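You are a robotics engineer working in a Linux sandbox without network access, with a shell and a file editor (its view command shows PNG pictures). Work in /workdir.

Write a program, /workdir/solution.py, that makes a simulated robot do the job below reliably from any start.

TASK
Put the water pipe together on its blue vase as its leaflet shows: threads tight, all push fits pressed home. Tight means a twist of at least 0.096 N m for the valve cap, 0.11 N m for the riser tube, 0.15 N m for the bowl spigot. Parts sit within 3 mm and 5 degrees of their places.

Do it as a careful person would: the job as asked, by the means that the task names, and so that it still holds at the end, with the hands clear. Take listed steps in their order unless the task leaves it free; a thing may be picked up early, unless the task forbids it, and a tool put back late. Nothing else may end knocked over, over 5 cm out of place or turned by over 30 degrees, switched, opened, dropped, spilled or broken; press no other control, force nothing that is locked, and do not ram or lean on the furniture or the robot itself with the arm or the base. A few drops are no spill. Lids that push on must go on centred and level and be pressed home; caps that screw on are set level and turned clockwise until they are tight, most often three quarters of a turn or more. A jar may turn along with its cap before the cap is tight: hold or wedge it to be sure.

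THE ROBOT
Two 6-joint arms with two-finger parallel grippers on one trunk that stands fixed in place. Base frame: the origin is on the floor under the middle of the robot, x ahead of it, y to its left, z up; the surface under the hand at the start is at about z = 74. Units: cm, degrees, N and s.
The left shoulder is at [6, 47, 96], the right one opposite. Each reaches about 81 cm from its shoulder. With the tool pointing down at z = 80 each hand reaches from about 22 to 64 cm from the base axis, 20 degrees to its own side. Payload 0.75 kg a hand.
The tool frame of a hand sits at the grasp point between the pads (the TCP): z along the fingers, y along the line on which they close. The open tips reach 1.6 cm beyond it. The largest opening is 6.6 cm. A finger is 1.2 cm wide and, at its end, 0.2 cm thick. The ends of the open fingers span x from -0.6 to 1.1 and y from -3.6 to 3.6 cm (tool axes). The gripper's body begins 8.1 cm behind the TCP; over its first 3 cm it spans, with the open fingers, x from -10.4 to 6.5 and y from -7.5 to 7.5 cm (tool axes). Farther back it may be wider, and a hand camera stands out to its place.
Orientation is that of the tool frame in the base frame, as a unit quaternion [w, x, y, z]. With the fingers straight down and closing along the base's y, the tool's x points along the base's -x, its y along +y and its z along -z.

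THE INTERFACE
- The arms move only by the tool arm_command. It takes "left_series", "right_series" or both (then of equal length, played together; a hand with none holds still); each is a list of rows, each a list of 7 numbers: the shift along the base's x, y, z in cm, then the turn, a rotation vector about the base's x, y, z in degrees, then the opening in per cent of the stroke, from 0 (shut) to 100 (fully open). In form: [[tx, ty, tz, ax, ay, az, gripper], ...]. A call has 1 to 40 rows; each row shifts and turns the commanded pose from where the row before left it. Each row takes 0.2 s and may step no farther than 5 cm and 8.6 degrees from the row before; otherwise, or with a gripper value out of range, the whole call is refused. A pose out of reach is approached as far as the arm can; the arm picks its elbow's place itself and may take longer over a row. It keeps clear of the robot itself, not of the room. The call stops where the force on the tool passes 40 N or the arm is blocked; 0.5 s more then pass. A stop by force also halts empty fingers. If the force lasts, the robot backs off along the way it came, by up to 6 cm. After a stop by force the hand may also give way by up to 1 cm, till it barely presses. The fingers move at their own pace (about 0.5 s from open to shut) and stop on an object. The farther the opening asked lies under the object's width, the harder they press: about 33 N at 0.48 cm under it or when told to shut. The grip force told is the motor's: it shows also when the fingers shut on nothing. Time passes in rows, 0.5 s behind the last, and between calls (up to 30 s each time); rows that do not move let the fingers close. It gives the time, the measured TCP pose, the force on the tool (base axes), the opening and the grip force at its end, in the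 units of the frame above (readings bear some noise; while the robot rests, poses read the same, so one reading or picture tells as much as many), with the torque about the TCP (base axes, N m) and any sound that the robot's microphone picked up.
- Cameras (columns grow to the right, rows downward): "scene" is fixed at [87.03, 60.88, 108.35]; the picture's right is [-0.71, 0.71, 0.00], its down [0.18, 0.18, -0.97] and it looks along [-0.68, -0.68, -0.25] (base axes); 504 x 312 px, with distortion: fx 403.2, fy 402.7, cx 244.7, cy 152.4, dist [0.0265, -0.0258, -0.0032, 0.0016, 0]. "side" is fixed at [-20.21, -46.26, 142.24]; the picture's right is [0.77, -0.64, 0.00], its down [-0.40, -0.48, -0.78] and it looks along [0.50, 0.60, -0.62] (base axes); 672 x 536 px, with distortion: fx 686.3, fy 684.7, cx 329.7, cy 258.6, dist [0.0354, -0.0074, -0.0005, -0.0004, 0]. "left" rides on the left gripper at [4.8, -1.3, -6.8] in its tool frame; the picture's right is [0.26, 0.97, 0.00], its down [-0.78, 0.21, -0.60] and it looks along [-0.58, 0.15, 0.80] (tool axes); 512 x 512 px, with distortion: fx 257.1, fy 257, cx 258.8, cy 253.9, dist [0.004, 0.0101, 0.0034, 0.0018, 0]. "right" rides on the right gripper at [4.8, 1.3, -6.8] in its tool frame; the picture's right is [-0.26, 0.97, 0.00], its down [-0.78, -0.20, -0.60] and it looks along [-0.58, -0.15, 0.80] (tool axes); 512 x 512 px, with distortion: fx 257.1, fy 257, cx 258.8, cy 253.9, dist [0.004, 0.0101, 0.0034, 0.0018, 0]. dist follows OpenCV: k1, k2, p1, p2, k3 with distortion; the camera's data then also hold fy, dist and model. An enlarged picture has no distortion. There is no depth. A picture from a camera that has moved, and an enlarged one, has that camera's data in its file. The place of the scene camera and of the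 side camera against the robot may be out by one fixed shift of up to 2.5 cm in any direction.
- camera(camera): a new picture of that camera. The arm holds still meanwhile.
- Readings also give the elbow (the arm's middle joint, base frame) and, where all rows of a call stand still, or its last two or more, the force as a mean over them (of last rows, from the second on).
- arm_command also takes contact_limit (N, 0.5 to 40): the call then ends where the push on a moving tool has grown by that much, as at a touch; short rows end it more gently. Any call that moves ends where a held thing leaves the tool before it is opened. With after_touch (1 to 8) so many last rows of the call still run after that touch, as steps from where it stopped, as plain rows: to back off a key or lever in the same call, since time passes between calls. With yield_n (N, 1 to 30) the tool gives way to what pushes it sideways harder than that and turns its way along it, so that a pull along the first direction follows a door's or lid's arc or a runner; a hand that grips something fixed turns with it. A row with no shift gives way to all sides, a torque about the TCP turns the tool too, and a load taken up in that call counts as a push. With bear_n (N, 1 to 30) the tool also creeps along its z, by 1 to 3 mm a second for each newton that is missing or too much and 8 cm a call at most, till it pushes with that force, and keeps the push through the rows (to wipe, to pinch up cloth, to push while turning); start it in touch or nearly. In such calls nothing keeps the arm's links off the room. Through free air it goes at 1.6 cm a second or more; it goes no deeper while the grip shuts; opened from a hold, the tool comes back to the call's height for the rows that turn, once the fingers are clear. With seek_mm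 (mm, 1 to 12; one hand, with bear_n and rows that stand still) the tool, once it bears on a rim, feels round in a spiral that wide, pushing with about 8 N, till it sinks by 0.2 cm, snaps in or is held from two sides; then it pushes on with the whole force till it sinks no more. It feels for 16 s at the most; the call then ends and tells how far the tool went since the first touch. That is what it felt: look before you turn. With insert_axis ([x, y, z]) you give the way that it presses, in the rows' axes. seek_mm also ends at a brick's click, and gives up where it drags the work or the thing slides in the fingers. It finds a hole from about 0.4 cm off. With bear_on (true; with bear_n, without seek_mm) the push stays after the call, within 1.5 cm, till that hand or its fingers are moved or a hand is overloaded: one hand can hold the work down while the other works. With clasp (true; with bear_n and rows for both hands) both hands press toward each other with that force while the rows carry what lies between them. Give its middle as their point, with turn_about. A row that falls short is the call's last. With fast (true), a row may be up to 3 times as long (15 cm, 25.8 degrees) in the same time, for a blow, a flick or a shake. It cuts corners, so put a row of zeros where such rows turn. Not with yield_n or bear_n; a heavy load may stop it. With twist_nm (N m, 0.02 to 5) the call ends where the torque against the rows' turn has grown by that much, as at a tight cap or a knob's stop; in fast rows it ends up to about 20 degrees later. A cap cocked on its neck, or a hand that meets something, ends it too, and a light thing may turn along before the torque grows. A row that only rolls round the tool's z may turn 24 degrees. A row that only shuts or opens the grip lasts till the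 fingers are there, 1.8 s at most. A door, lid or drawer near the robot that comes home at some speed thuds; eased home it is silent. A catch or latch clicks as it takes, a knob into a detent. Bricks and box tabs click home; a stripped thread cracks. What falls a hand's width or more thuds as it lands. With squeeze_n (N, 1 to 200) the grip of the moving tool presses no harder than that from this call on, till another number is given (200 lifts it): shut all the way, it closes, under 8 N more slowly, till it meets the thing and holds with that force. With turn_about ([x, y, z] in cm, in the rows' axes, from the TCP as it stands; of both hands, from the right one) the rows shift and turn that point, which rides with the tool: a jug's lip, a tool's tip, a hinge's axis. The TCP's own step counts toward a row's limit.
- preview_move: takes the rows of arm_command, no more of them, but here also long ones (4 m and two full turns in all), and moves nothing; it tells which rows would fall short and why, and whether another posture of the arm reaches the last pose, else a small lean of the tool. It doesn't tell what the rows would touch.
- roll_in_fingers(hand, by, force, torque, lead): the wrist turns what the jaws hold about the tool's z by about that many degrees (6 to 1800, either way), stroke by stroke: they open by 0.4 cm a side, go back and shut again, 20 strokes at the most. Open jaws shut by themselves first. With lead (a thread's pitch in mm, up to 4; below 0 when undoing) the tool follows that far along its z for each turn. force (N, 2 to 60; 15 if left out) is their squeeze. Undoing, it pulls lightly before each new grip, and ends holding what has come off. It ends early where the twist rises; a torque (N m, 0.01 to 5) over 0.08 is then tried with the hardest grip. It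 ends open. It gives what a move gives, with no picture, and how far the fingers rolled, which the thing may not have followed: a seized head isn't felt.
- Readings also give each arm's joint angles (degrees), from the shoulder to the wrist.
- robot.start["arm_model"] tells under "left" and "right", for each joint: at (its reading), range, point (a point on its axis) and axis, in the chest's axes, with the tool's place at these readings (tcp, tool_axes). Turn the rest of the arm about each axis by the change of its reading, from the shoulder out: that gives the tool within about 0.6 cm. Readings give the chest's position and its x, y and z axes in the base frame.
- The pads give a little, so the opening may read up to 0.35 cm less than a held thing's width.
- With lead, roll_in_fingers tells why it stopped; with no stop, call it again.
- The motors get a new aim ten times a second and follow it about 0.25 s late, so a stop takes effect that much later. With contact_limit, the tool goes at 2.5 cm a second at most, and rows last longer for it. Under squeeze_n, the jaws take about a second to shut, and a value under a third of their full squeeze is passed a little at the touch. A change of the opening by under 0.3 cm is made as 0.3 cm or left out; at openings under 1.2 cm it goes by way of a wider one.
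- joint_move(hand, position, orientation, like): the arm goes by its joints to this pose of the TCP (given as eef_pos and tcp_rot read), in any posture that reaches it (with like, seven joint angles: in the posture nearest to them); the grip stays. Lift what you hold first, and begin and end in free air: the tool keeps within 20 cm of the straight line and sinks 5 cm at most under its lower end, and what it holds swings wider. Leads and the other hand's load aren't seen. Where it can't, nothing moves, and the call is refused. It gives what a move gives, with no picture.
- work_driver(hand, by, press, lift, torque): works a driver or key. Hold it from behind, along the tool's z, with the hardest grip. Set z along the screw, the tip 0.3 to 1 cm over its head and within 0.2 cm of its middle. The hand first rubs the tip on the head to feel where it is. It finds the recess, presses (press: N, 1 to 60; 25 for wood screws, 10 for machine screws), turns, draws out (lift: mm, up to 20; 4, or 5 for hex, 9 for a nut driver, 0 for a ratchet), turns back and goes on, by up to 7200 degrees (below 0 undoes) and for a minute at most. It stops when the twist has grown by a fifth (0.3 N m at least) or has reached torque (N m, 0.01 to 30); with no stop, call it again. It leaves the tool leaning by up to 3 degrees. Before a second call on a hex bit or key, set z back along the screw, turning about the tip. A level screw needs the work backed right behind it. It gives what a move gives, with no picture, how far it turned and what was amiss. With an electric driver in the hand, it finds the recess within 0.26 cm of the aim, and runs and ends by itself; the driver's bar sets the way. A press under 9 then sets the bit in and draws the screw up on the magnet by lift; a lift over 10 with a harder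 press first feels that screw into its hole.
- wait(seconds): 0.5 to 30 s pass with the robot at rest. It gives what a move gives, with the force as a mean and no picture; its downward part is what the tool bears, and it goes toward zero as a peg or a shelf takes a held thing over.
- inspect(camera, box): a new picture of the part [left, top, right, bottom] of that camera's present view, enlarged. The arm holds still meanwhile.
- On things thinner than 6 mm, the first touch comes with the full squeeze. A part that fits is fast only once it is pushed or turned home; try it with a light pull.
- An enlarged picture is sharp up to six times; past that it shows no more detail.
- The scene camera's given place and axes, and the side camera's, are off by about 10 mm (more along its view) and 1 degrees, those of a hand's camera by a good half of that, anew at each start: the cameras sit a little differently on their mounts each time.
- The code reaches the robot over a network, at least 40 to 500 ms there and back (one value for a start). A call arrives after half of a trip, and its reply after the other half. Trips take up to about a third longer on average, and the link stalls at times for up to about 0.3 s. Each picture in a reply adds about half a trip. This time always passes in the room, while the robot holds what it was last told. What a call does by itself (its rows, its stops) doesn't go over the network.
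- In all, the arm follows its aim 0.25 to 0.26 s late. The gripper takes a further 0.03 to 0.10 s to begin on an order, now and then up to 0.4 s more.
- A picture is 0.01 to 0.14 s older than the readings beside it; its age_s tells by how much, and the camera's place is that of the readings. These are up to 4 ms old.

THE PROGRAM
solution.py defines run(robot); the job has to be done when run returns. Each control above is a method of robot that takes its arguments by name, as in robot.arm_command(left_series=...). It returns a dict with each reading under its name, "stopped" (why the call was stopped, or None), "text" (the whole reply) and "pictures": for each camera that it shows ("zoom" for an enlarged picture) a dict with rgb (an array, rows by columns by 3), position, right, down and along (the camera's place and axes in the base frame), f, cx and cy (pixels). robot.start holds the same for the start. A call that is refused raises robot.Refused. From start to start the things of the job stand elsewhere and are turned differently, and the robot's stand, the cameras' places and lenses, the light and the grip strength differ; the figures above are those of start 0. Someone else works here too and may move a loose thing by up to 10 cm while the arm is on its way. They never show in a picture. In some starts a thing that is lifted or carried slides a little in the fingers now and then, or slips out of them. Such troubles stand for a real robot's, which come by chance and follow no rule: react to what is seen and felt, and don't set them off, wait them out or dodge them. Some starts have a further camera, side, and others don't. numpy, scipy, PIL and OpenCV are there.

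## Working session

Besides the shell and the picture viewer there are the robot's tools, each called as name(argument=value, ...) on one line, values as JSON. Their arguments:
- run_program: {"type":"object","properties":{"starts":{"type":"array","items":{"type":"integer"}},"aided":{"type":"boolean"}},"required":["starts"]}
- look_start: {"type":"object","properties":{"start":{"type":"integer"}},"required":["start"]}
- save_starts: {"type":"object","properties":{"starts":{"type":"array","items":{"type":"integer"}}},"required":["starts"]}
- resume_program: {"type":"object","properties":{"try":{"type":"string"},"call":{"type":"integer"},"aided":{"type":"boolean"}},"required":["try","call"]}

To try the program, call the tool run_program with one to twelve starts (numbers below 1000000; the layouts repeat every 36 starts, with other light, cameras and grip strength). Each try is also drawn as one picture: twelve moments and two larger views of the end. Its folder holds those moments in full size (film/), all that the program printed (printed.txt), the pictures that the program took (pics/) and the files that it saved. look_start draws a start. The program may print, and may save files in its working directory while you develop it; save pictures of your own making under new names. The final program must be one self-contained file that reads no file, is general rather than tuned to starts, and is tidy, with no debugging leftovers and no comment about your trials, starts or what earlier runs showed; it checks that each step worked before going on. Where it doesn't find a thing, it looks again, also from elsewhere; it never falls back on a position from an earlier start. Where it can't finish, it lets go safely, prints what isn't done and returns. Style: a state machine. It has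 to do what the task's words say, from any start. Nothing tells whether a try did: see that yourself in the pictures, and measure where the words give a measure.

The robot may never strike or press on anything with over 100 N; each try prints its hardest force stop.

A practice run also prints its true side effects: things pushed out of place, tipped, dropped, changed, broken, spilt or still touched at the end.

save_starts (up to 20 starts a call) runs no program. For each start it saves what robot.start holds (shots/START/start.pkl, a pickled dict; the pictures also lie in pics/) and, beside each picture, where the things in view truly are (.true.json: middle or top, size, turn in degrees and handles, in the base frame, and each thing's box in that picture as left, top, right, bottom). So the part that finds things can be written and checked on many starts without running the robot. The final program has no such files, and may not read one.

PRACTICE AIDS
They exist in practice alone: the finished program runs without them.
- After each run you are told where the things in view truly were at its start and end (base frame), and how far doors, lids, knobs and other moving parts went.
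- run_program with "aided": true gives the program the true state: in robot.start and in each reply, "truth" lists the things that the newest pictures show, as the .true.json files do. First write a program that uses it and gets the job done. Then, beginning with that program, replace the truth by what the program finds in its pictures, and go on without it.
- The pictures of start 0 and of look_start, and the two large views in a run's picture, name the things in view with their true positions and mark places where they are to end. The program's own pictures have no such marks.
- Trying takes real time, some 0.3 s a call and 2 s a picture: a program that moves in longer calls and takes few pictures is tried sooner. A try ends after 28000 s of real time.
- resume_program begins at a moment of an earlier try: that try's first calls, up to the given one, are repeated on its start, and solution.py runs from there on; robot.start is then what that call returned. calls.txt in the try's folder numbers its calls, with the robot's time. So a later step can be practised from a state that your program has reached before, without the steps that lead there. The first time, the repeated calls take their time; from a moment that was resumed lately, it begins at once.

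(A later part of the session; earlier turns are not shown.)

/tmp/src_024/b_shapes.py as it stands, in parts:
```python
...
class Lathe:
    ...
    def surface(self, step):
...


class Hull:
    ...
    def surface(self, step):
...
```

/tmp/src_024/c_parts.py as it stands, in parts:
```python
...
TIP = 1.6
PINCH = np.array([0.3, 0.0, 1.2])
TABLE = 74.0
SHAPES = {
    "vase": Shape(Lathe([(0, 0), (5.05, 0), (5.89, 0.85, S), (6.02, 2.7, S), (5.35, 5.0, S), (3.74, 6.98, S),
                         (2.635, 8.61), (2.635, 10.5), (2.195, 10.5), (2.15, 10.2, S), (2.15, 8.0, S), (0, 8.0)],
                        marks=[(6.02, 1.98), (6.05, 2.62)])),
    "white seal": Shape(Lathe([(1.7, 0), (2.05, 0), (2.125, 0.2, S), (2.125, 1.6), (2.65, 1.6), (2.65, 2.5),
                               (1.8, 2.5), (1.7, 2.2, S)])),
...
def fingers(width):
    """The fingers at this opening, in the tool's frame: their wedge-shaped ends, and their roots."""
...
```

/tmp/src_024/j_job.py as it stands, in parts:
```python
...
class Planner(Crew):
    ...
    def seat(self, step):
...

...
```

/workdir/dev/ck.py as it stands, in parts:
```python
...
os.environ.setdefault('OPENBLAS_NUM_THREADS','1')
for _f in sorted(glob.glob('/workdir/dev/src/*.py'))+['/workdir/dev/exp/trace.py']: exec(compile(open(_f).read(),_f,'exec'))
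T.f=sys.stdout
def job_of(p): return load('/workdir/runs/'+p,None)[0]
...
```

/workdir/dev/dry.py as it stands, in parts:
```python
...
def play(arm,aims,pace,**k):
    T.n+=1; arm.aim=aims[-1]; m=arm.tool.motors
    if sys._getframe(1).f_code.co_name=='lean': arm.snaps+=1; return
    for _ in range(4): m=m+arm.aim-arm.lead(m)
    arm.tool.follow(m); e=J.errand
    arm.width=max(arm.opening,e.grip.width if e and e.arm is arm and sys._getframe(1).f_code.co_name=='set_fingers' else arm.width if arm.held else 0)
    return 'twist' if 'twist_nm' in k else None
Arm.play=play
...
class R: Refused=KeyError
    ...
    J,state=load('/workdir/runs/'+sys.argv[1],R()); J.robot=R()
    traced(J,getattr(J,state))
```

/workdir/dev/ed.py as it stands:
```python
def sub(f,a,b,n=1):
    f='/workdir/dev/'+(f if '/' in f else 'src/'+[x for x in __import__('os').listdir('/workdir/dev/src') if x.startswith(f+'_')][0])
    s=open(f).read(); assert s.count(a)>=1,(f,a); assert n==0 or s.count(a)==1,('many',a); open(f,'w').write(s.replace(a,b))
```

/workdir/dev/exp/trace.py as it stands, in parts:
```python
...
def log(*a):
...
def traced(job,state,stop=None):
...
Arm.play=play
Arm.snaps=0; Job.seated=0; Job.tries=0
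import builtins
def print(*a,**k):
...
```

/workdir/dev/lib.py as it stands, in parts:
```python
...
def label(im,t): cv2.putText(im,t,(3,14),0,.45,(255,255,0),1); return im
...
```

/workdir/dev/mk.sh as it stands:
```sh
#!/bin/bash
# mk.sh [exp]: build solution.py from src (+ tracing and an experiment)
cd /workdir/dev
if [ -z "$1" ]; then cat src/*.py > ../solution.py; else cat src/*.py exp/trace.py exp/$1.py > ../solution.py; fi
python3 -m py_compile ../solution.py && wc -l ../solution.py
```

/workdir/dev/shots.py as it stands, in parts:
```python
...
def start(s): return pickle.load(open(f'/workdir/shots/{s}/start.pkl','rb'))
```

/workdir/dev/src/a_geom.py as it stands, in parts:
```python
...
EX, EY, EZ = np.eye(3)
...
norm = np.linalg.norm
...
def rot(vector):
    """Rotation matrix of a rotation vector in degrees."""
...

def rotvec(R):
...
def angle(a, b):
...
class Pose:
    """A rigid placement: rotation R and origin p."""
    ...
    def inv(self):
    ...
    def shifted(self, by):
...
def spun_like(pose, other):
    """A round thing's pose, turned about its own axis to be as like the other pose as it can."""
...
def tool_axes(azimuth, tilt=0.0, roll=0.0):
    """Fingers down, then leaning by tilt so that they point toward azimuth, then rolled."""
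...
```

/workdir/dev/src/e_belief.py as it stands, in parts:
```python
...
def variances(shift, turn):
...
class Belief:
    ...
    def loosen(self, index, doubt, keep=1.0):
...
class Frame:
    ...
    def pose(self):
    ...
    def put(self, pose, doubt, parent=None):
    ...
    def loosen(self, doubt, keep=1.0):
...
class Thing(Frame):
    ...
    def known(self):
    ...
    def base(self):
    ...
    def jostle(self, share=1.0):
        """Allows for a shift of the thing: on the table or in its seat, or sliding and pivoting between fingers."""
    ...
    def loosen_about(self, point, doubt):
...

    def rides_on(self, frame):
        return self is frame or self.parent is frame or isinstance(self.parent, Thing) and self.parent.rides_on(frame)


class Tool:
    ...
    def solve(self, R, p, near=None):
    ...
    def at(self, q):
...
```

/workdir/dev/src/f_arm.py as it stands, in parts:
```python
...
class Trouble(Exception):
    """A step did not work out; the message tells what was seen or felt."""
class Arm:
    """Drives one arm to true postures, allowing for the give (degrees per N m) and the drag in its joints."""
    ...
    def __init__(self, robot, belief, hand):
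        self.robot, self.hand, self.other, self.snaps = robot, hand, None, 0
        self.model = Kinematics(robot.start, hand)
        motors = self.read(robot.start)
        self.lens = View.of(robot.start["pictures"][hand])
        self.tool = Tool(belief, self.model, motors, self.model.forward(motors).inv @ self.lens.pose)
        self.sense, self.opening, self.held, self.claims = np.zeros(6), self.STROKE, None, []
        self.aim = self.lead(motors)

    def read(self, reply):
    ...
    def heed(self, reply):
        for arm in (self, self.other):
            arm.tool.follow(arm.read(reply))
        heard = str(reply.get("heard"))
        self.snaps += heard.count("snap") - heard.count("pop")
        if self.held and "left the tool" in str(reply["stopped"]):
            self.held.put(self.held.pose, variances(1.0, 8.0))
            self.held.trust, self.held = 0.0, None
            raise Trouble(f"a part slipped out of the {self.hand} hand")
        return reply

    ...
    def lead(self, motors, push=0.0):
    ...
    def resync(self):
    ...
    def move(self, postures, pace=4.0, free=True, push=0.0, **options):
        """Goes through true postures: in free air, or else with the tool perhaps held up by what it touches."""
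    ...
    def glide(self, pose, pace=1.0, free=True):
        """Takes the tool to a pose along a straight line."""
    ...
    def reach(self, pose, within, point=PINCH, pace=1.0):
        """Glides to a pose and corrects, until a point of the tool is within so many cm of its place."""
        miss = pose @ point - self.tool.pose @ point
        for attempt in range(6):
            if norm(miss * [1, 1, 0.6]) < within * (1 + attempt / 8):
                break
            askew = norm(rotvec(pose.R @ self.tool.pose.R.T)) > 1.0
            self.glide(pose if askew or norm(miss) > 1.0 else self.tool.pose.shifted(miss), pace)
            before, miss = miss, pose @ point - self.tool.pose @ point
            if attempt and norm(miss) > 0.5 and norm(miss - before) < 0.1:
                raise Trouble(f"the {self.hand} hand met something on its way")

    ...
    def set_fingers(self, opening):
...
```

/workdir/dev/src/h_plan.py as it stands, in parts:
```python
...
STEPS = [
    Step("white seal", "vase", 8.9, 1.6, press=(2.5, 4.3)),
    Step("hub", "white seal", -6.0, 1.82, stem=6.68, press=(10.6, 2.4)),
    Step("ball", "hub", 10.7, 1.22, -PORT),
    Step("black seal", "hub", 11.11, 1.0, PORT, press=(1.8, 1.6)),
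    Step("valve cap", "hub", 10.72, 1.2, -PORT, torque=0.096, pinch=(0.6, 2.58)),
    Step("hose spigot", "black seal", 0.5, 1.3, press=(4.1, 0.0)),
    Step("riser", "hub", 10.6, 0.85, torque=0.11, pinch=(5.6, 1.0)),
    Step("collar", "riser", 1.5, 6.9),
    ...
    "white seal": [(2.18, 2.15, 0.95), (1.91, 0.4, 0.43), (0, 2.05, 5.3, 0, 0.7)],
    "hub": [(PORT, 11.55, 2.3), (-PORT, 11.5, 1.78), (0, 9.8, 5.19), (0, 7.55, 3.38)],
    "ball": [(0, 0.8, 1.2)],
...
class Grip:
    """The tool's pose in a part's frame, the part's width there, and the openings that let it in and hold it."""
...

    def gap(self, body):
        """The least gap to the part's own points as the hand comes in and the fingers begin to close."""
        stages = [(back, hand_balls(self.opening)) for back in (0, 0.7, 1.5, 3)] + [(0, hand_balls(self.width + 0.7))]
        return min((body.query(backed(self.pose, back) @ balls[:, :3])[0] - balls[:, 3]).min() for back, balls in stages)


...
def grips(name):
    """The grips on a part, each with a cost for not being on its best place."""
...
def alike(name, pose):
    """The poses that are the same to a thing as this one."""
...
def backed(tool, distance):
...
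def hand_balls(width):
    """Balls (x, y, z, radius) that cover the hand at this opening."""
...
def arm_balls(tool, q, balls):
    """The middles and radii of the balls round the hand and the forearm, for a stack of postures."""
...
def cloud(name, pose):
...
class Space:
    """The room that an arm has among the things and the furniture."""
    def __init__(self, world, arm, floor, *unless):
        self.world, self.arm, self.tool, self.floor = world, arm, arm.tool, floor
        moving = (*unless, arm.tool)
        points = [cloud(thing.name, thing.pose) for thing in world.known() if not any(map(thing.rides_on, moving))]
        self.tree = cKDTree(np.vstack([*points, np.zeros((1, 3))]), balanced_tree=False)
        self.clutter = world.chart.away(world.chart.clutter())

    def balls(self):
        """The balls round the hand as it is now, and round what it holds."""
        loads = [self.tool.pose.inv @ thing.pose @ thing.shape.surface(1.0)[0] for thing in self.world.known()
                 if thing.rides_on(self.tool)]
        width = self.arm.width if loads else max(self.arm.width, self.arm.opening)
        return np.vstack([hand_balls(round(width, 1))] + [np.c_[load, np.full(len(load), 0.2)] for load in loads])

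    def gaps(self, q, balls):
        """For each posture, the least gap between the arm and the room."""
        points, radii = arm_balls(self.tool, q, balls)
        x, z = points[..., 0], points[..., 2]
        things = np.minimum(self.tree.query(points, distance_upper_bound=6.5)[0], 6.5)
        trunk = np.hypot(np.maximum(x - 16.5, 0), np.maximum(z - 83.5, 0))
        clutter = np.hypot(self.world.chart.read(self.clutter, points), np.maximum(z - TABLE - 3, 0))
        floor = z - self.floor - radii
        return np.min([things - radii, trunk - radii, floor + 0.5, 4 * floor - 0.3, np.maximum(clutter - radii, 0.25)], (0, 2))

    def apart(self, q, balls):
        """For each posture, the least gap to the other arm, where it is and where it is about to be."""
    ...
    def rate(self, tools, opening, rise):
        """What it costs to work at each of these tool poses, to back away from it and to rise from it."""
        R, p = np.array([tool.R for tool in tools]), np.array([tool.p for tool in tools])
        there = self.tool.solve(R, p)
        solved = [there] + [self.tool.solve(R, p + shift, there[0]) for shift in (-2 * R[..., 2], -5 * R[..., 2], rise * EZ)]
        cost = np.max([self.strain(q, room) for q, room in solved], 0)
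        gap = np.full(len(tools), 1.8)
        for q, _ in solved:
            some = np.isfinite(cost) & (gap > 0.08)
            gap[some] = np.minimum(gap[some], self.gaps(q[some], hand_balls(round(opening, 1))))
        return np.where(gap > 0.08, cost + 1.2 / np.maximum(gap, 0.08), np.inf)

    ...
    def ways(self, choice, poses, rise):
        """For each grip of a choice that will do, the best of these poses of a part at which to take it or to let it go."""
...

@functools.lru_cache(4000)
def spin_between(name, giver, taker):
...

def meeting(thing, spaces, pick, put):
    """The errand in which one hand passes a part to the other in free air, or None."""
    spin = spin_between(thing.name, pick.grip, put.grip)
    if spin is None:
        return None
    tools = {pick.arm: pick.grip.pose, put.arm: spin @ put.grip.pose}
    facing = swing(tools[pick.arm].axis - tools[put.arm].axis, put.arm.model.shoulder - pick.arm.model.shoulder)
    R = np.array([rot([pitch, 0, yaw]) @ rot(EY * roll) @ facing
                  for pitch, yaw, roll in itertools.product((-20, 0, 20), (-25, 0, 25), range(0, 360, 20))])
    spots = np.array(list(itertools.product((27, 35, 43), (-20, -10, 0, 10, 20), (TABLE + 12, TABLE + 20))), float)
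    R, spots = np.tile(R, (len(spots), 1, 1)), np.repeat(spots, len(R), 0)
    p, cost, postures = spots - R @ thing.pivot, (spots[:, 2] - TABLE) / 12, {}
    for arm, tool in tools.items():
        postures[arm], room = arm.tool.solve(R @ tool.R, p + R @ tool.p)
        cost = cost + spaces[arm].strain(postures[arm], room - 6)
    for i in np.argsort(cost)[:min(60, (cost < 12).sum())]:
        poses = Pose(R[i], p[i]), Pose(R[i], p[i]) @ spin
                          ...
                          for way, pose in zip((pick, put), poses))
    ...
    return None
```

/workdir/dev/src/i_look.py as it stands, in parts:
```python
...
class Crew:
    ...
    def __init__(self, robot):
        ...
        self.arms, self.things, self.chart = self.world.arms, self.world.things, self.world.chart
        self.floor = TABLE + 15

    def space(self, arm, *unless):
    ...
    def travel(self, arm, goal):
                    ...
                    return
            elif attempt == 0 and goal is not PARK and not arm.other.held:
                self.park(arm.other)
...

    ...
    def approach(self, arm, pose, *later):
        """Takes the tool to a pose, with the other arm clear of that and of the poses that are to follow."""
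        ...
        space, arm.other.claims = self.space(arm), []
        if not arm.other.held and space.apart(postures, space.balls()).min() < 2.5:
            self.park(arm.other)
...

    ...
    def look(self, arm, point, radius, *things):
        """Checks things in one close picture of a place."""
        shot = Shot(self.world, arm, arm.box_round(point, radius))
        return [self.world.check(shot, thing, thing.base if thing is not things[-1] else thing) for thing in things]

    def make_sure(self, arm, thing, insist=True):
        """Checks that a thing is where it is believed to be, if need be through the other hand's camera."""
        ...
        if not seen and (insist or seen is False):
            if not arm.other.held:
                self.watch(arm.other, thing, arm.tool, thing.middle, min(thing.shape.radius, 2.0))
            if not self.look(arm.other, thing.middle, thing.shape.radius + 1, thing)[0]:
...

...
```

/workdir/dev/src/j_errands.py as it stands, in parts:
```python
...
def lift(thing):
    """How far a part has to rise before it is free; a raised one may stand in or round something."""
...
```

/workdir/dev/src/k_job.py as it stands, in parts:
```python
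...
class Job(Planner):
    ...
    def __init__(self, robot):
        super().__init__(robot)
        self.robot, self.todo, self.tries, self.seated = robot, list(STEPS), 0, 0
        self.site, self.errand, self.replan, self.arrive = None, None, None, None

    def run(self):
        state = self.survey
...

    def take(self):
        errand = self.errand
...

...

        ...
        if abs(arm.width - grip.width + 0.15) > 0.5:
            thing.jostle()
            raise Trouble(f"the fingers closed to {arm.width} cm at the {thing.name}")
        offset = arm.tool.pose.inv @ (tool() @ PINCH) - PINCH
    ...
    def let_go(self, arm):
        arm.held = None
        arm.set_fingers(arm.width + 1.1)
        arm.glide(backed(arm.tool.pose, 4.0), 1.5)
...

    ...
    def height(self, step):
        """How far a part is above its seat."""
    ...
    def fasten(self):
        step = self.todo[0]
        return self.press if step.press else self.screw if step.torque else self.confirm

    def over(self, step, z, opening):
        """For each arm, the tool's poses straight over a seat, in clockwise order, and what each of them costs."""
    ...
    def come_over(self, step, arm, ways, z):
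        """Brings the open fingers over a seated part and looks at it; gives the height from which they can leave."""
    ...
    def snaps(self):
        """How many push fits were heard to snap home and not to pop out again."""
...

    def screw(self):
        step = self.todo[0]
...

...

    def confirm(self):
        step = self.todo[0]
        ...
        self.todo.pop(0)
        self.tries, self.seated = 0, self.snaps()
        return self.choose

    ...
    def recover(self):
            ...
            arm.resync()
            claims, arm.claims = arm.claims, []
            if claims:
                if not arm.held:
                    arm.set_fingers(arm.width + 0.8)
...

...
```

```bash
cd /workdir/dev; python3 - <<'E'
from ed import sub
sub('f','''        if self.held and "left the tool" in str(reply["stopped"]):
            self.held.put(self.held.pose, variances(1.0, 8.0))
            self.held.trust, self.held = 0.0, None
            raise Trouble(f"a part slipped out of the {self.hand} hand")
''','''        for arm in (self, self.other):
            if arm.held and f"({arm.hand} hand): the held thing left" in str(reply["stopped"]):
                thing, arm.held, arm.held.trust = arm.held, None, 0.0
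'''.replace("thing, arm.held, arm.held.trust = arm.held, None, 0.0","""thing, arm.held = arm.held, None
                thing.put(thing.pose, variances(0.3, 3.0))
                thing.trust = 0.0
                raise Trouble(f"the {thing.name} slipped out of the {arm.hand} hand")"""))
sub('f','''        self.sense, self.opening, self.held, self.claims = np.zeros(6), self.STROKE, None, []
        self.aim = self.lead(motors)
''','''        self.sense, self.opening, self.held, self.steadies = np.zeros(6), self.STROKE, None, False
        self.claims, self.failures = [], []
        self.aim = self.lead(motors)

    @property
    def busy(self):
        return bool(self.held or self.steadies)
''')
sub('f','''            if attempt and norm(miss) > 0.5 and norm(miss - before) < 0.1:''','''            if attempt and norm(miss) > 0.2 + 1.5 * within and norm(miss - before) < 0.08:''')
sub('h','''        moving = (*unless, arm.tool)
        points = [cloud(thing.name, thing.pose) for thing in world.known() if not any(map(thing.rides_on, moving))]''','''        points = [cloud(thing.name, thing.pose) for thing in world.known() if thing not in (*unless, arm.held)]''')
sub('h','''        loads = [self.tool.pose.inv @ thing.pose @ thing.shape.surface(1.0)[0] for thing in self.world.known()
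                 if thing.rides_on(self.tool)]
        width = self.arm.width if loads else max(self.arm.width, self.arm.opening)
        return np.vstack([hand_balls(round(width, 1))] + [np.c_[load, np.full(len(load), 0.2)] for load in loads])
''','''        hand = hand_balls(round(max(self.arm.width, self.arm.opening), 1))
        if not self.arm.held:
            return hand
        load = self.arm.held.local @ self.arm.held.shape.surface(1.0)[0]
        return np.vstack([hand, np.c_[load, np.full(len(load), 0.2)]])
''')
sub('e','''
    def rides_on(self, frame):
        return self is frame or self.parent is frame or isinstance(self.parent, Thing) and self.parent.rides_on(frame)
''','')
sub('h','''        x, z = points[..., 0], points[..., 2]
''','''        z = points[..., 2]
''')
sub('h','''        trunk = np.hypot(np.maximum(x - 16.5, 0), np.maximum(z - 83.5, 0))
''','''        as_read = arm_balls(self.tool, q - self.tool.errors[0], balls)[0]
        trunk = norm(np.maximum((self.tool.base.local.inv @ as_read)[:, :, None] * [1, self.tool.model.side, 1] - TRUNK, 0),
                     axis=-1).min(-1)
''')
sub('h','''PARK = ''','''# The far corners (x, y toward the middle, z) of the boxes that the robot keeps clear round its trunk and a shoulder.
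TRUNK = np.array([[17.7, 99.0, 85.3], [15.0, -33.0, 92.0]])
PARK = ''')
sub('h','''        gap = np.full(len(tools), 1.8)
''','''        for failed in self.arm.failures:
            cost += 4 * np.exp(-norm(p - failed.p, axis=1) / 3 - norm(R - failed.R, axis=(1, 2)) ** 2)
        gap = np.full(len(tools), 1.8)
''')
s=open('src/h_plan.py').read()
a=s.index('@functools.lru_cache(4000)'); b=s.index('def meeting')
s=s[:a]+'''def hands_gap(one, other):
    """The room between two hands as they come to these grips and close, less an allowance that grows toward the wrists."""
    balls = [np.vstack([hand_balls(grip.width), hand_balls(grip.opening), hand_balls(grip.opening) - [0, 0, 2, 0]])
             for grip in (one, other)]
    sizes = [each[:, 3] + 0.08 * (TIP - each[:, 2]) for each in balls]
    return (cdist(one.pose @ balls[0][:, :3], other.pose @ balls[1][:, :3]) - sizes[0][:, None] - sizes[1]).min()


@functools.lru_cache(4000)
def spin_between(name, giver, taker):
    """The turn of a part about its axis that leaves most room between two hands with these grips, or None."""
    gap, spin = max(((hands_gap(giver, taker.at(spin)), spin) for spin in SPINS[::3 if SHAPES[name].round else 24]), key=first)
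    return spin if gap > 0.25 else None


'''+s[b:]
open('src/h_plan.py','w').write(s)
sub('h','''    def gap(self, body):''','''    def at(self, pose):
        return Grip(pose @ self.pose, self.width, self.closing)

    def gap(self, body):''')
sub('h','torque=0.11, pinch=(5.6, 1.0)','torque=0.11, pinch=(0.45, 2.79)')
sub('i','goal is not PARK and not arm.other.held','goal is not PARK and not arm.other.busy')
sub('i','if not arm.other.held and space.apart','if not arm.other.busy and space.apart')
sub('i','''            if not arm.other.held:
                self.watch''','''            if not arm.other.busy:
                self.watch''')
s=open('src/k_job.py').read()
a=s.index('    def take(self)'); b=s.index('        thing.jostle()\n        arm.held = thing')
s=s[:a]+'''    def grasp(self, arm, thing, grip, start):
        """Closes a hand on a thing, steering by its own camera; gives where the thing then lies in the fingers."""
        def tool():
            return (spun_like(thing.pose, start) if thing.shape.round else thing.pose) @ grip.pose

        arm.opening, planned = grip.opening, tool()
        self.approach(arm, backed(planned, 5), planned.shifted(3 * EZ), planned)
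        for back in (2.2, 0.6):
            thing.base.loosen(variances([0.1, 0.1, 0.03], 1.0 if thing.base is thing else 0.3))
            self.make_sure(arm, thing, insist=back > 1)
            if norm(tool().p - planned.p) > 1.2:
                raise Trouble(f"the {thing.name} is not where it was")
            arm.reach(backed(tool(), back), 0.2 + back / 10)
        arm.reach(tool(), 0.13)
        arm.set_fingers(grip.closing)
        if abs(arm.width - grip.width + 0.15) > 0.5:
            thing.base.jostle()
            raise Trouble(f"the fingers closed to {arm.width} cm at the {thing.name}")
        return grip.pose.inv.shifted((arm.tool.pose.inv @ (tool() @ PINCH) - PINCH) * [1, 0, 1])

    def take(self):
        arm, thing = self.errand.arm, self.errand.thing
        lie = self.grasp(arm, thing, self.errand.grip, self.errand.start)
        thing.put(arm.tool.pose @ lie, variances(0.05, 1.0), arm.tool)
'''+s[b:]
a=s.index('    def screw(self)'); b=s.index('    def confirm')
s=s[:a]+'''    def steady(self):
        """Chooses the arc in which one hand turns a part, and has the other hand hold the hub against it."""
        step, hub = self.todo[0], self.things["hub"]
        z, width = step.pinch
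        arcs = [(costs[run].mean() + 40 / len(costs[run]), arm, ways[run[0]]) for arm, ways, costs in self.over(step, z, width + PLAY)
                for run in ndimage.find_objects(ndimage.label(costs < costs.min() + 4)[0]) if len(costs[run]) > 3]
        if not arcs:
            raise Trouble(f"neither hand has room to turn the {step.name}")
        _, self.worker, self.arc = min(arcs, key=first)
        sweep = [Grip(self.seat(step) @ way, width, 0.0) for way in self.arc]
        for hold in self.space(self.worker.other, hub).ways(grips("hub"), [hub.pose], 0.0):
            if self.tries < 5 and all(hands_gap(hold.grip.at(hub.pose), grip) > 0.4 for grip in sweep):
                log('HOLD',hold.cost,hold.grip.pose@PINCH,hold.grip.pose.axis)
                self.grasp(hold.arm, hub, hold.grip, hub.pose)
                hold.arm.steadies = True
                hub.base.jostle(0.4)
                break
        return self.screw

    def screw(self):
        """Turns a part stroke by stroke, until two strokes in a row have met more than its torque."""
        step, arm, arc = self.todo[0], self.worker, self.arc
        thing, hub, (z, width), start = self.things[step.name], self.things["hub"], step.pinch, self.seat(step)

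        def poses(height):
            return [spun_like(self.seat(step), start) @ way.shifted(height * EZ) for way in arc]

        def postures(height):
            return [arm.tool.solve(pose.R, pose.p, arm.tool.q)[0] for pose in poses(height)]

        arm.opening, push, snug = width + 1.5, 4.0 if arm.other.steadies else 12.0, False
        clear = self.come_over(step, arm, arc, z)
        for _ in range(90 // (len(arc) - 1) + 3):
            height, arm.opening = self.height(step), width + PLAY
            arm.reach(poses(height)[0], 0.12)
            arm.set_fingers(0)
            stopped = arm.move(postures(height)[1:3 if snug else None], 0.25 if snug else 1.0, False, push, twist_nm=1.5 * step.torque)
            log('  twist',arm.torque,arm.tool.motors)
            arm.resync()
            arm.set_fingers(width + PLAY)
            thing.loosen(variances([0.03, 0.03, 0.1], 1.0 + angle(thing.local.axis, EZ)))
            hub.base.loosen_about(thing.middle, variances([0.15, 0.15, 0.01], [0.05, 0.05, 3.0 if arm.other.steadies else 15.0]))
            self.look(arm, (hub.middle + 3 * thing.middle) / 4, 7.0, hub, thing)
            tight, snug = snug and "torque grew" in str(stopped), "torque grew" in str(stopped)
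            if tight:
                arm.glide(arm.tool.pose.shifted((clear + 2) * EZ))
                if arm.other.steadies:
                    self.let_go(arm.other)
                return self.confirm
            if norm(rotvec(self.seat(step).R @ start.R.T)) > 8 + len(arc):
                raise Trouble(f"the pipe turned along with the {step.name}")
            arm.move(postures(self.height(step) + 0.15)[:1])
        raise Trouble(f"the {step.name} did not come tight")

'''+s[b:]
open('src/k_job.py','w').write(s)
sub('k','self.screw if step.torque else','self.steady if step.torque else')
sub('k','''        arm.held = None
        arm.set_fingers(arm.width + 1.1)''','''        arm.held, arm.steadies = None, False
        arm.set_fingers(arm.width + 1.1)''')
sub('k','''            claims, arm.claims = arm.claims, []
            if claims:
''','''            claims, arm.claims, arm.steadies = arm.claims, [], False
            if claims:
                arm.failures.append(arm.tool.at(claims[-1]))
''')
sub('k','''        self.tries, self.seated = 0, self.snaps()
''','''        self.tries, self.seated, arm.failures, arm.other.failures = 0, self.snaps(), [], []
''')
sub('k','''None, None, None, None
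''','''None, None, None, None
        self.worker, self.arc = None, None
''')
sub('h','''SPINS = ''','''PLAY = 0.9
SPINS = ''')
sub('h','''(0, 9.8, 5.19), (0, 7.55, 3.38)],''','''(4.6, 9.7, 2.4), (-4.6, 9.7, 2.4), (0, 9.8, 5.19), (0, 7.55, 3.38)],''')
sub('exp/trace.py',"Arm.snaps=0;","Arm.snaps=0; Arm.steadies=False; Arm.failures=[];")
sub('i','thing.base if thing is not things[-1] else thing) for thing in things]','thing if thing is self.newest else thing.base) for thing in things]')
sub('i','''        self.floor = TABLE + 15
''','''        self.floor, self.todo = TABLE + 15, list(STEPS)

    @property
    def newest(self):
        """The part that is being fitted; those fitted before it move only with the vase."""
        return self.things[self.todo[0].name] if self.todo else None
''')
sub('k','self.robot, self.todo, self.tries, self.seated = robot, list(STEPS), 0, 0','self.robot, self.tries, self.seated = robot, 0, 0')
sub('./dry.py',"e.grip.width if e and e.arm is arm and sys._getframe(1).f_code.co_name=='set_fingers' else arm.width if arm.held else 0","sys._getframe(2).f_locals['grip'].width if sys._getframe(2).f_code.co_name=='grasp' else arm.width if arm.busy else 0")
sub('./dry.py',"return 'twist'","return 'torque grew'")
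E
./mk.sh; python3 - <<'E'
import sys; sys.path.insert(0,'/workdir/dev')
from ck import *
import collections
print(collections.Counter(tuple((g.pose@PINCH).round(1)) for g in grips('hub')))
print([a.model.side for a in job_of('024_start6/ck_0348_screw.pkl').arms])
E
sed -i "s/traced(J,getattr(J,state))/traced(J,getattr(J,sys.argv[2] if len(sys.argv)>2 else state))/" dry.py;  python3 dry.py 024_start6/ck_0348_screw.pkl steady 2>&1 | grep -v "CONFIRM\|STATE \(carry\|fasten\|confirm\|take\|fit\|offer\|choose\)" | head -70
```

```text
2321 ../solution.py
Counter({(np.float64(4.1), np.float64(0.0), np.float64(11.6)): 167, (np.float64(-4.1), np.float64(0.0), np.float64(11.5)): 151, (np.float64(0.0), np.float64(0.0), np.float64(7.6)): 144, (np.float64(0.0), np.float64(0.0), np.float64(9.8)): 90, (np.float64(4.6), np.float64(0.0), np.float64(9.7)): 35, (np.float64(-4.6), np.float64(0.0), np.float64(9.7)): 35, (np.float64(0.0), np.float64(0.0), np.float64(7.5)): 12})
[-1.0, 1.0]
348 STATE steady valve cap 0s cpu 0
348 HOLD 4.88 [ 4.11  0.   11.55] [-0.5  -0.86 -0.1 ]
353 STATE screw valve cap 0s cpu 4
357   twist [ 0.09 -0.09 -0.03] [ 44.76  20.94  93.33  -3.34  64.82 158.56]
361   twist [ 0.09 -0.09 -0.03] [  45.16   20.78   93.35   -3.35   64.86 -141.05]
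In 'choose': no way was found to bring the hose spigot to its place.
365 STATE recover hose spigot 0s cpu 6
In 'choose': no way was found to bring the hose spigot to its place.
365 STATE recover hose spigot 0s cpu 7
In 'choose': no way was found to bring the hose spigot to its place.
365 STATE recover hose spigot 0s cpu 8
In 'choose': no way was found to bring the hose spigot to its place.
365 STATE recover hose spigot 0s cpu 9
In 'choose': no way was found to bring the hose spigot to its place.
365 STATE finish hose spigot 0s cpu 10
Not done: hose spigot, riser, collar, bead, dish, bowl spigot, orange seal, head, lid
```

```bash
cd /workdir/dev; python3 - <<'E'
from ed import sub
sub('h','''    return [plain @ spin for spin in SPINS]
''','''    if abs(pose.axis[2]) > 0.7:
        return [plain @ spin for spin in SPINS]
    return [plain @ Pose(rot(EZ * (side + spin))) for side in (0, 180) for spin in (-45, -30, -20, -12, -6, 0, 6, 12, 20, 30, 45)]
''')
sub('h','''    def __init__(self, pose, width, closing):
        self.pose, self.width, self.closing = pose, width, closing
        self.opening = min(width + 1.5, Arm.STROKE)

    @classmethod
    def on(cls, R, x, z, width, slope=0, squash=None):
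        R = rot(EY * slope) @ R
        return cls(Pose(R, [x, 0, z] - R @ PINCH), width, width - squash if squash else 0.0)

    def at(self, pose):
        return Grip(pose @ self.pose, self.width, self.closing)
''','''    def __init__(self, pose, width, play, closing=0.0):
        self.pose, self.width, self.opening, self.closing = pose, width, min(width + play, Arm.STROKE), closing

    @classmethod
    def on(cls, R, play, x, z, width, slope=0, squash=None):
        R = rot(EY * slope) @ R
        return cls(Pose(R, [x, 0, z] - R @ PINCH), width, play, width - squash if squash else 0.0)

    def at(self, pose):
        return Grip(pose @ self.pose, self.width, self.opening - self.width)
''')
sub('h','''def grips(name):
''','''def grips(name, play=1.5):
''')
sub('h','Grip.on(tool_axes(spin, tilt), *hold)','Grip.on(tool_axes(spin, tilt), play, *hold)')
sub('j','Grip(thing.local.inv, arm.width, arm.opening)','Grip(thing.local.inv, arm.width, 1.1)')
sub('k','Grip(self.seat(step) @ way, width, 0.0)','Grip(self.seat(step) @ way, width, PLAY)')
sub('j','''        return [way for arm in self.arms for way in self.space(arm, thing, *unless).ways(
            grips(thing.name), alike(thing.name, thing.pose), lift(thing))]
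''','''        spaces, found = [self.space(arm, thing, *unless) for arm in self.arms], []
        for choice in grips(thing.name), grips(thing.name, PLAY):
            if sum(way.cost < 10 for way in found) < 3:
                found += [way for space in spaces for way in space.ways(choice, alike(thing.name, thing.pose), lift(thing))]
        return found
'''.replace("for choice in grips(thing.name), grips(thing.name, PLAY):","for play in (1.5, PLAY):").replace("found += [way for space in spaces for way in space.ways(choice, alike(thing.name, thing.pose), lift(thing))]","found += [way for space in spaces for way in space.ways(\n                    grips(thing.name, play), alike(thing.name, thing.pose), lift(thing))]"))
sub('h','def grips(name, play=1.5):','def grips(name, play):')
sub('h','''    """The grips on a part, each with a cost for not being on its best place."""
    body, found = cKDTree(SHAPES[name].surface(0.15)[0]), {}''','''    """The grips on a part, each ranked by its place and by the play that the open fingers leave."""
    body, found = cKDTree(SHAPES[name].surface(0.15)[0]), []''')
sub('h','''                found[grip] = rank * (0.3 if name == "hub" else 1.5)''','''                grip.rank = rank * (0.3 if name == "hub" else 1.5) + 5 * (AMPLE - play)
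                found.append(grip)''')
sub('h','''    def __init__(self, pose, width, play, closing=0.0):''','''    rank = 0.0

    def __init__(self, pose, width, play, closing=0.0):''')
sub('h','for grip, rank in choice.items():','for grip in choice:')
sub('h','rise) + rank / 2','rise) + grip.rank / 2')
sub('h','PLAY = 0.9\n','AMPLE, SCANT = 1.5, 0.9\n')
sub('j','(1.5, PLAY)','(AMPLE, SCANT)')
sub('k','PLAY','SCANT',0)
sub('k','width + 1.5','width + AMPLE')
sub('k','grips("hub")','grips("hub", AMPLE)')
sub('j','''            ranks = {grip: grips(thing.name).get(grip, 0) for grip in own}
''','')
sub('j','.ways(ranks, goals','.ways(own, goals')
sub('j','ways(grips(thing.name), goals','ways(grips(thing.name, AMPLE), goals')
E
./mk.sh; python3 dry.py 024_start6/ck_0348_screw.pkl steady 2>&1 | grep -v "CONFIRM\|STATE \(carry\|fasten\|confirm\|take\|fit\|offer\|choose\)" | head -70
```

```text
2328 ../solution.py
348 STATE steady valve cap 0s cpu 0
348 HOLD 4.88 [ 4.11  0.   11.55] [-0.5  -0.86 -0.1 ]
353 STATE screw valve cap 0s cpu 4
357   twist [ 0.09 -0.09 -0.03] [ 44.76  20.94  93.33  -3.34  64.82 158.56]
361   twist [ 0.09 -0.09 -0.03] [  45.16   20.78   93.35   -3.35   64.86 -141.05]
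365 ERRAND right hose spigot 14.92 fit [0.   3.35] tilts 13.34 96.29
371 ERRAND right hose spigot 6.66 fit [0.   3.35] tilts 13.34 96.29
381 STATE press hose spigot 0s cpu 6
388 ERRAND right riser 7.85 fit [0. 3.] tilts 39.12 59.77
In 'take': the right arm found no clear way.
389 STATE recover riser 0s cpu 8
389 ERRAND right riser 7.85 fit [0. 3.] tilts 39.12 59.77
In 'take': the right arm found no clear way.
390 STATE recover riser 0s cpu 10
390 ERRAND right riser 7.85 fit [0. 3.] tilts 39.12 59.77
In 'take': the right arm found no clear way.
391 STATE recover riser 0s cpu 12
391 ERRAND right riser 7.85 fit [0. 3.] tilts 39.12 59.77
In 'take': the right arm found no clear way.
392 STATE recover riser 0s cpu 14
392 ERRAND right riser 7.85 fit [0. 3.] tilts 39.12 59.77
In 'take': the right arm found no clear way.
393 STATE recover riser 0s cpu 16
393 ERRAND right riser 7.85 fit [0. 3.] tilts 39.12 59.77
In 'take': the right arm found no clear way.
394 STATE recover riser 0s cpu 18
394 ERRAND right riser 7.85 fit [0. 3.] tilts 39.12 59.77
In 'take': the right arm found no clear way.
395 STATE recover riser 0s cpu 20
395 ERRAND right riser 7.85 fit [0. 3.] tilts 39.12 59.77
In 'take': the right arm found no clear way.
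396 STATE recover riser 0s cpu 21
396 ERRAND right riser 7.85 fit [0. 3.] tilts 39.12 59.77
In 'take': the right arm found no clear way.
397 STATE finish riser 0s cpu 23
Not done: riser, collar, bead, dish, bowl spigot, orange seal, head, lid
```

```bash
cd /workdir/dev; cat > /tmp/dbg.py <<'E'
import sys; sys.path.insert(0,'/workdir/dev')
import dry; from dry import *
old=Space.route
def route(s,goal):
    r=old(s,goal)
    if r is None:
        b=s.balls(); q=np.array([s.tool.q,goal]); print(q,s.gaps(q,b),s.apart(q,b),s.tool.pose.p,s.tool.at(goal).p,s.arm.other.tool.pose.p, len(s.arm.other.claims))
        q=np.linspace(q[0],q[1],15); print(s.gaps(q,b),s.apart(q,b))
        dry.n=getattr(dry,'n',0)+1
        if dry.n>1: sys.exit()
    return r
Space.route=route
J,state=load('/workdir/runs/024_start6/ck_0348_screw.pkl',R()); J.robot=R(); dry.J=J
traced(J,J.steady)
E
python3 /tmp/dbg.py | tail -8
```

```text
388 ERRAND right riser 7.85 fit [0. 3.] tilts 39.12 59.77
388 STATE take riser 0s cpu 6
[[ 45.11  34.66  54.3   -0.19  90.83 -79.25]
 [ 54.58  43.28  84.09   9.25  90.8    2.95]] [2.5  0.92] [37.76 45.49] [ 43.23 -10.28  97.52] [ 24.95 -15.33  79.78] [ 27.36  43.15 111.07] 0
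[ 2.5   1.3   0.31  0.59  0.71  0.96  0.3  -1.08 -0.99 -0.32 -0.55 -1.53 -0.73  0.16  0.92] [37.76 37.51 37.46 37.99 38.1  38.4  39.08 39.88 40.91 41.84 42.95 43.54 44.16 44.63 45.49]
[[ 45.11  34.66  54.3   -0.19  90.83 -79.25]
 [ 54.58  43.28  84.09   9.25  90.8    2.95]] [2.5  0.92] [37.76 45.49] [ 43.23 -10.28  97.52] [ 24.95 -15.33  79.78] [ 27.36  43.15 111.07] 0
[ 2.5   1.3   0.31  0.59  0.71  0.96  0.3  -1.08 -0.99 -0.32 -0.55 -1.53 -0.73  0.16  0.92] [37.76 37.51 37.46 37.99 38.1  38.4  39.08 39.88 40.91 41.84 42.95 43.54 44.16 44.63 45.49]
```

```bash
cd /workdir/dev; python3 - <<'E'
from ed import sub
sub('h','''    def route(self, goal):
        """Postures that lead to the goal without touching anything, or None."""
        start, balls, random = self.tool.q, self.balls(), np.random.default_rng(0)''','''    def route(self, goal, margin):
        """Postures that lead to the goal and, away from their ends, keep a margin to everything; or None."""
        start, balls, random = self.tool.q, self.balls(), np.random.default_rng(int(10 * margin))''')
sub('h','''            for shift in (4 * EZ, 9 * EZ, 15 * EZ, -6 * pose.axis, -12 * pose.axis):''','''            aside = random.uniform([-0.4, -0.4, 1], [0.4, 0.4, 1], (8, 3)) * random.uniform(3, 20, (8, 1))
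            for shift in (4 * EZ, 9 * EZ, 15 * EZ, -6 * pose.axis, -12 * pose.axis, *aside):''')
sub('h','''            need = (ends - 0.25 + 0.15 * norm(''','''            need = (ends - 0.25 + 0.07 * margin * norm(''')
sub('h','np.minimum(need, 2.0)','np.minimum(need, margin)')
sub('h','0.3, 0.4, 0.2] / 2.5)','0.3, 0.4, 0.2] / (margin + 0.5))')
sub('i','''        for attempt in range(3):
            route = self.space(arm).route(goal)''','''        for attempt, margin in enumerate((2.0, 1.8, 1.2, 0.7)):
            route = self.space(arm).route(goal, margin)''')
E
./mk.sh; python3 dry.py 024_start6/ck_0348_screw.pkl steady 2>&1 | grep -v "CONFIRM\|STATE \(carry\|fasten\|confirm\|take\|fit\|offer\|choose\)" | tail -n +9 | head -40
```

```text
2329 ../solution.py
388 ERRAND right riser 7.85 fit [0. 3.] tilts 39.12 59.77
394 ERRAND right riser 4.14 fit [-0.  3.] tilts 39.12 59.77
404 STATE steady riser 0s cpu 9
404 STATE screw riser 0s cpu 9
408   twist [ 0.09 -0.09 -0.03] [45.26 30.3  80.44 -3.27 69.52 24.04]
412   twist [ 0.09 -0.09 -0.03] [45.45 29.78 80.53 -3.28 69.55 -5.77]
414 ERRAND right collar 4.33 fit [0.  1.5] tilts 23.84 24.18
420 ERRAND right collar 1.95 fit [-0.   1.5] tilts 23.84 24.18
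430 ERRAND right bead 2.36 fit [0.  1.7] tilts 0.04 0.29
436 ERRAND right bead 1.44 fit [0.  1.7] tilts 0.04 0.29
446 ERRAND right dish 6.84 fit [5.5  1.05] tilts 32.91 33.18
452 ERRAND right dish 2.04 fit [5.5  1.05] tilts 32.91 33.18
462 ERRAND right bowl spigot 6.16 fit [0.  2.2] tilts 36.03 36.18
469 ERRAND right bowl spigot 2.32 fit [-0.   2.2] tilts 36.03 36.18
479 STATE steady bowl spigot 0s cpu 15
479 HOLD 5.37 [ 4.11  0.   11.55] [-0.48 -0.82 -0.31]
484 STATE screw bowl spigot 0s cpu 16
488   twist [ 0.09 -0.09 -0.03] [ 45.32  25.14  72.36  -3.32  81.61 159.06]
492   twist [ 0.09 -0.09 -0.03] [  45.67   25.     72.35   -3.33   81.67 -140.59]
496 ERRAND right orange seal 3.13 fit [0.  1.6] tilts 0.06 0.29
502 ERRAND right orange seal 2.35 fit [0.  1.6] tilts 0.06 0.29
512 STATE press orange seal 0s cpu 17
518 ERRAND right head 3.25 fit [0.   4.55] tilts 11.97 12.18
524 ERRAND right head 1.7 fit [0.   4.55] tilts 11.97 12.18
534 STATE press head 0s cpu 18
540 ERRAND right lid 3.92 fit [0.  2.8] tilts 12.07 12.18
546 ERRAND right lid 2.02 fit [0.  2.8] tilts 12.07 12.18
556 STATE press lid 0s cpu 21
562 STATE finish  0s cpu 21
The water pipe is put together.
```

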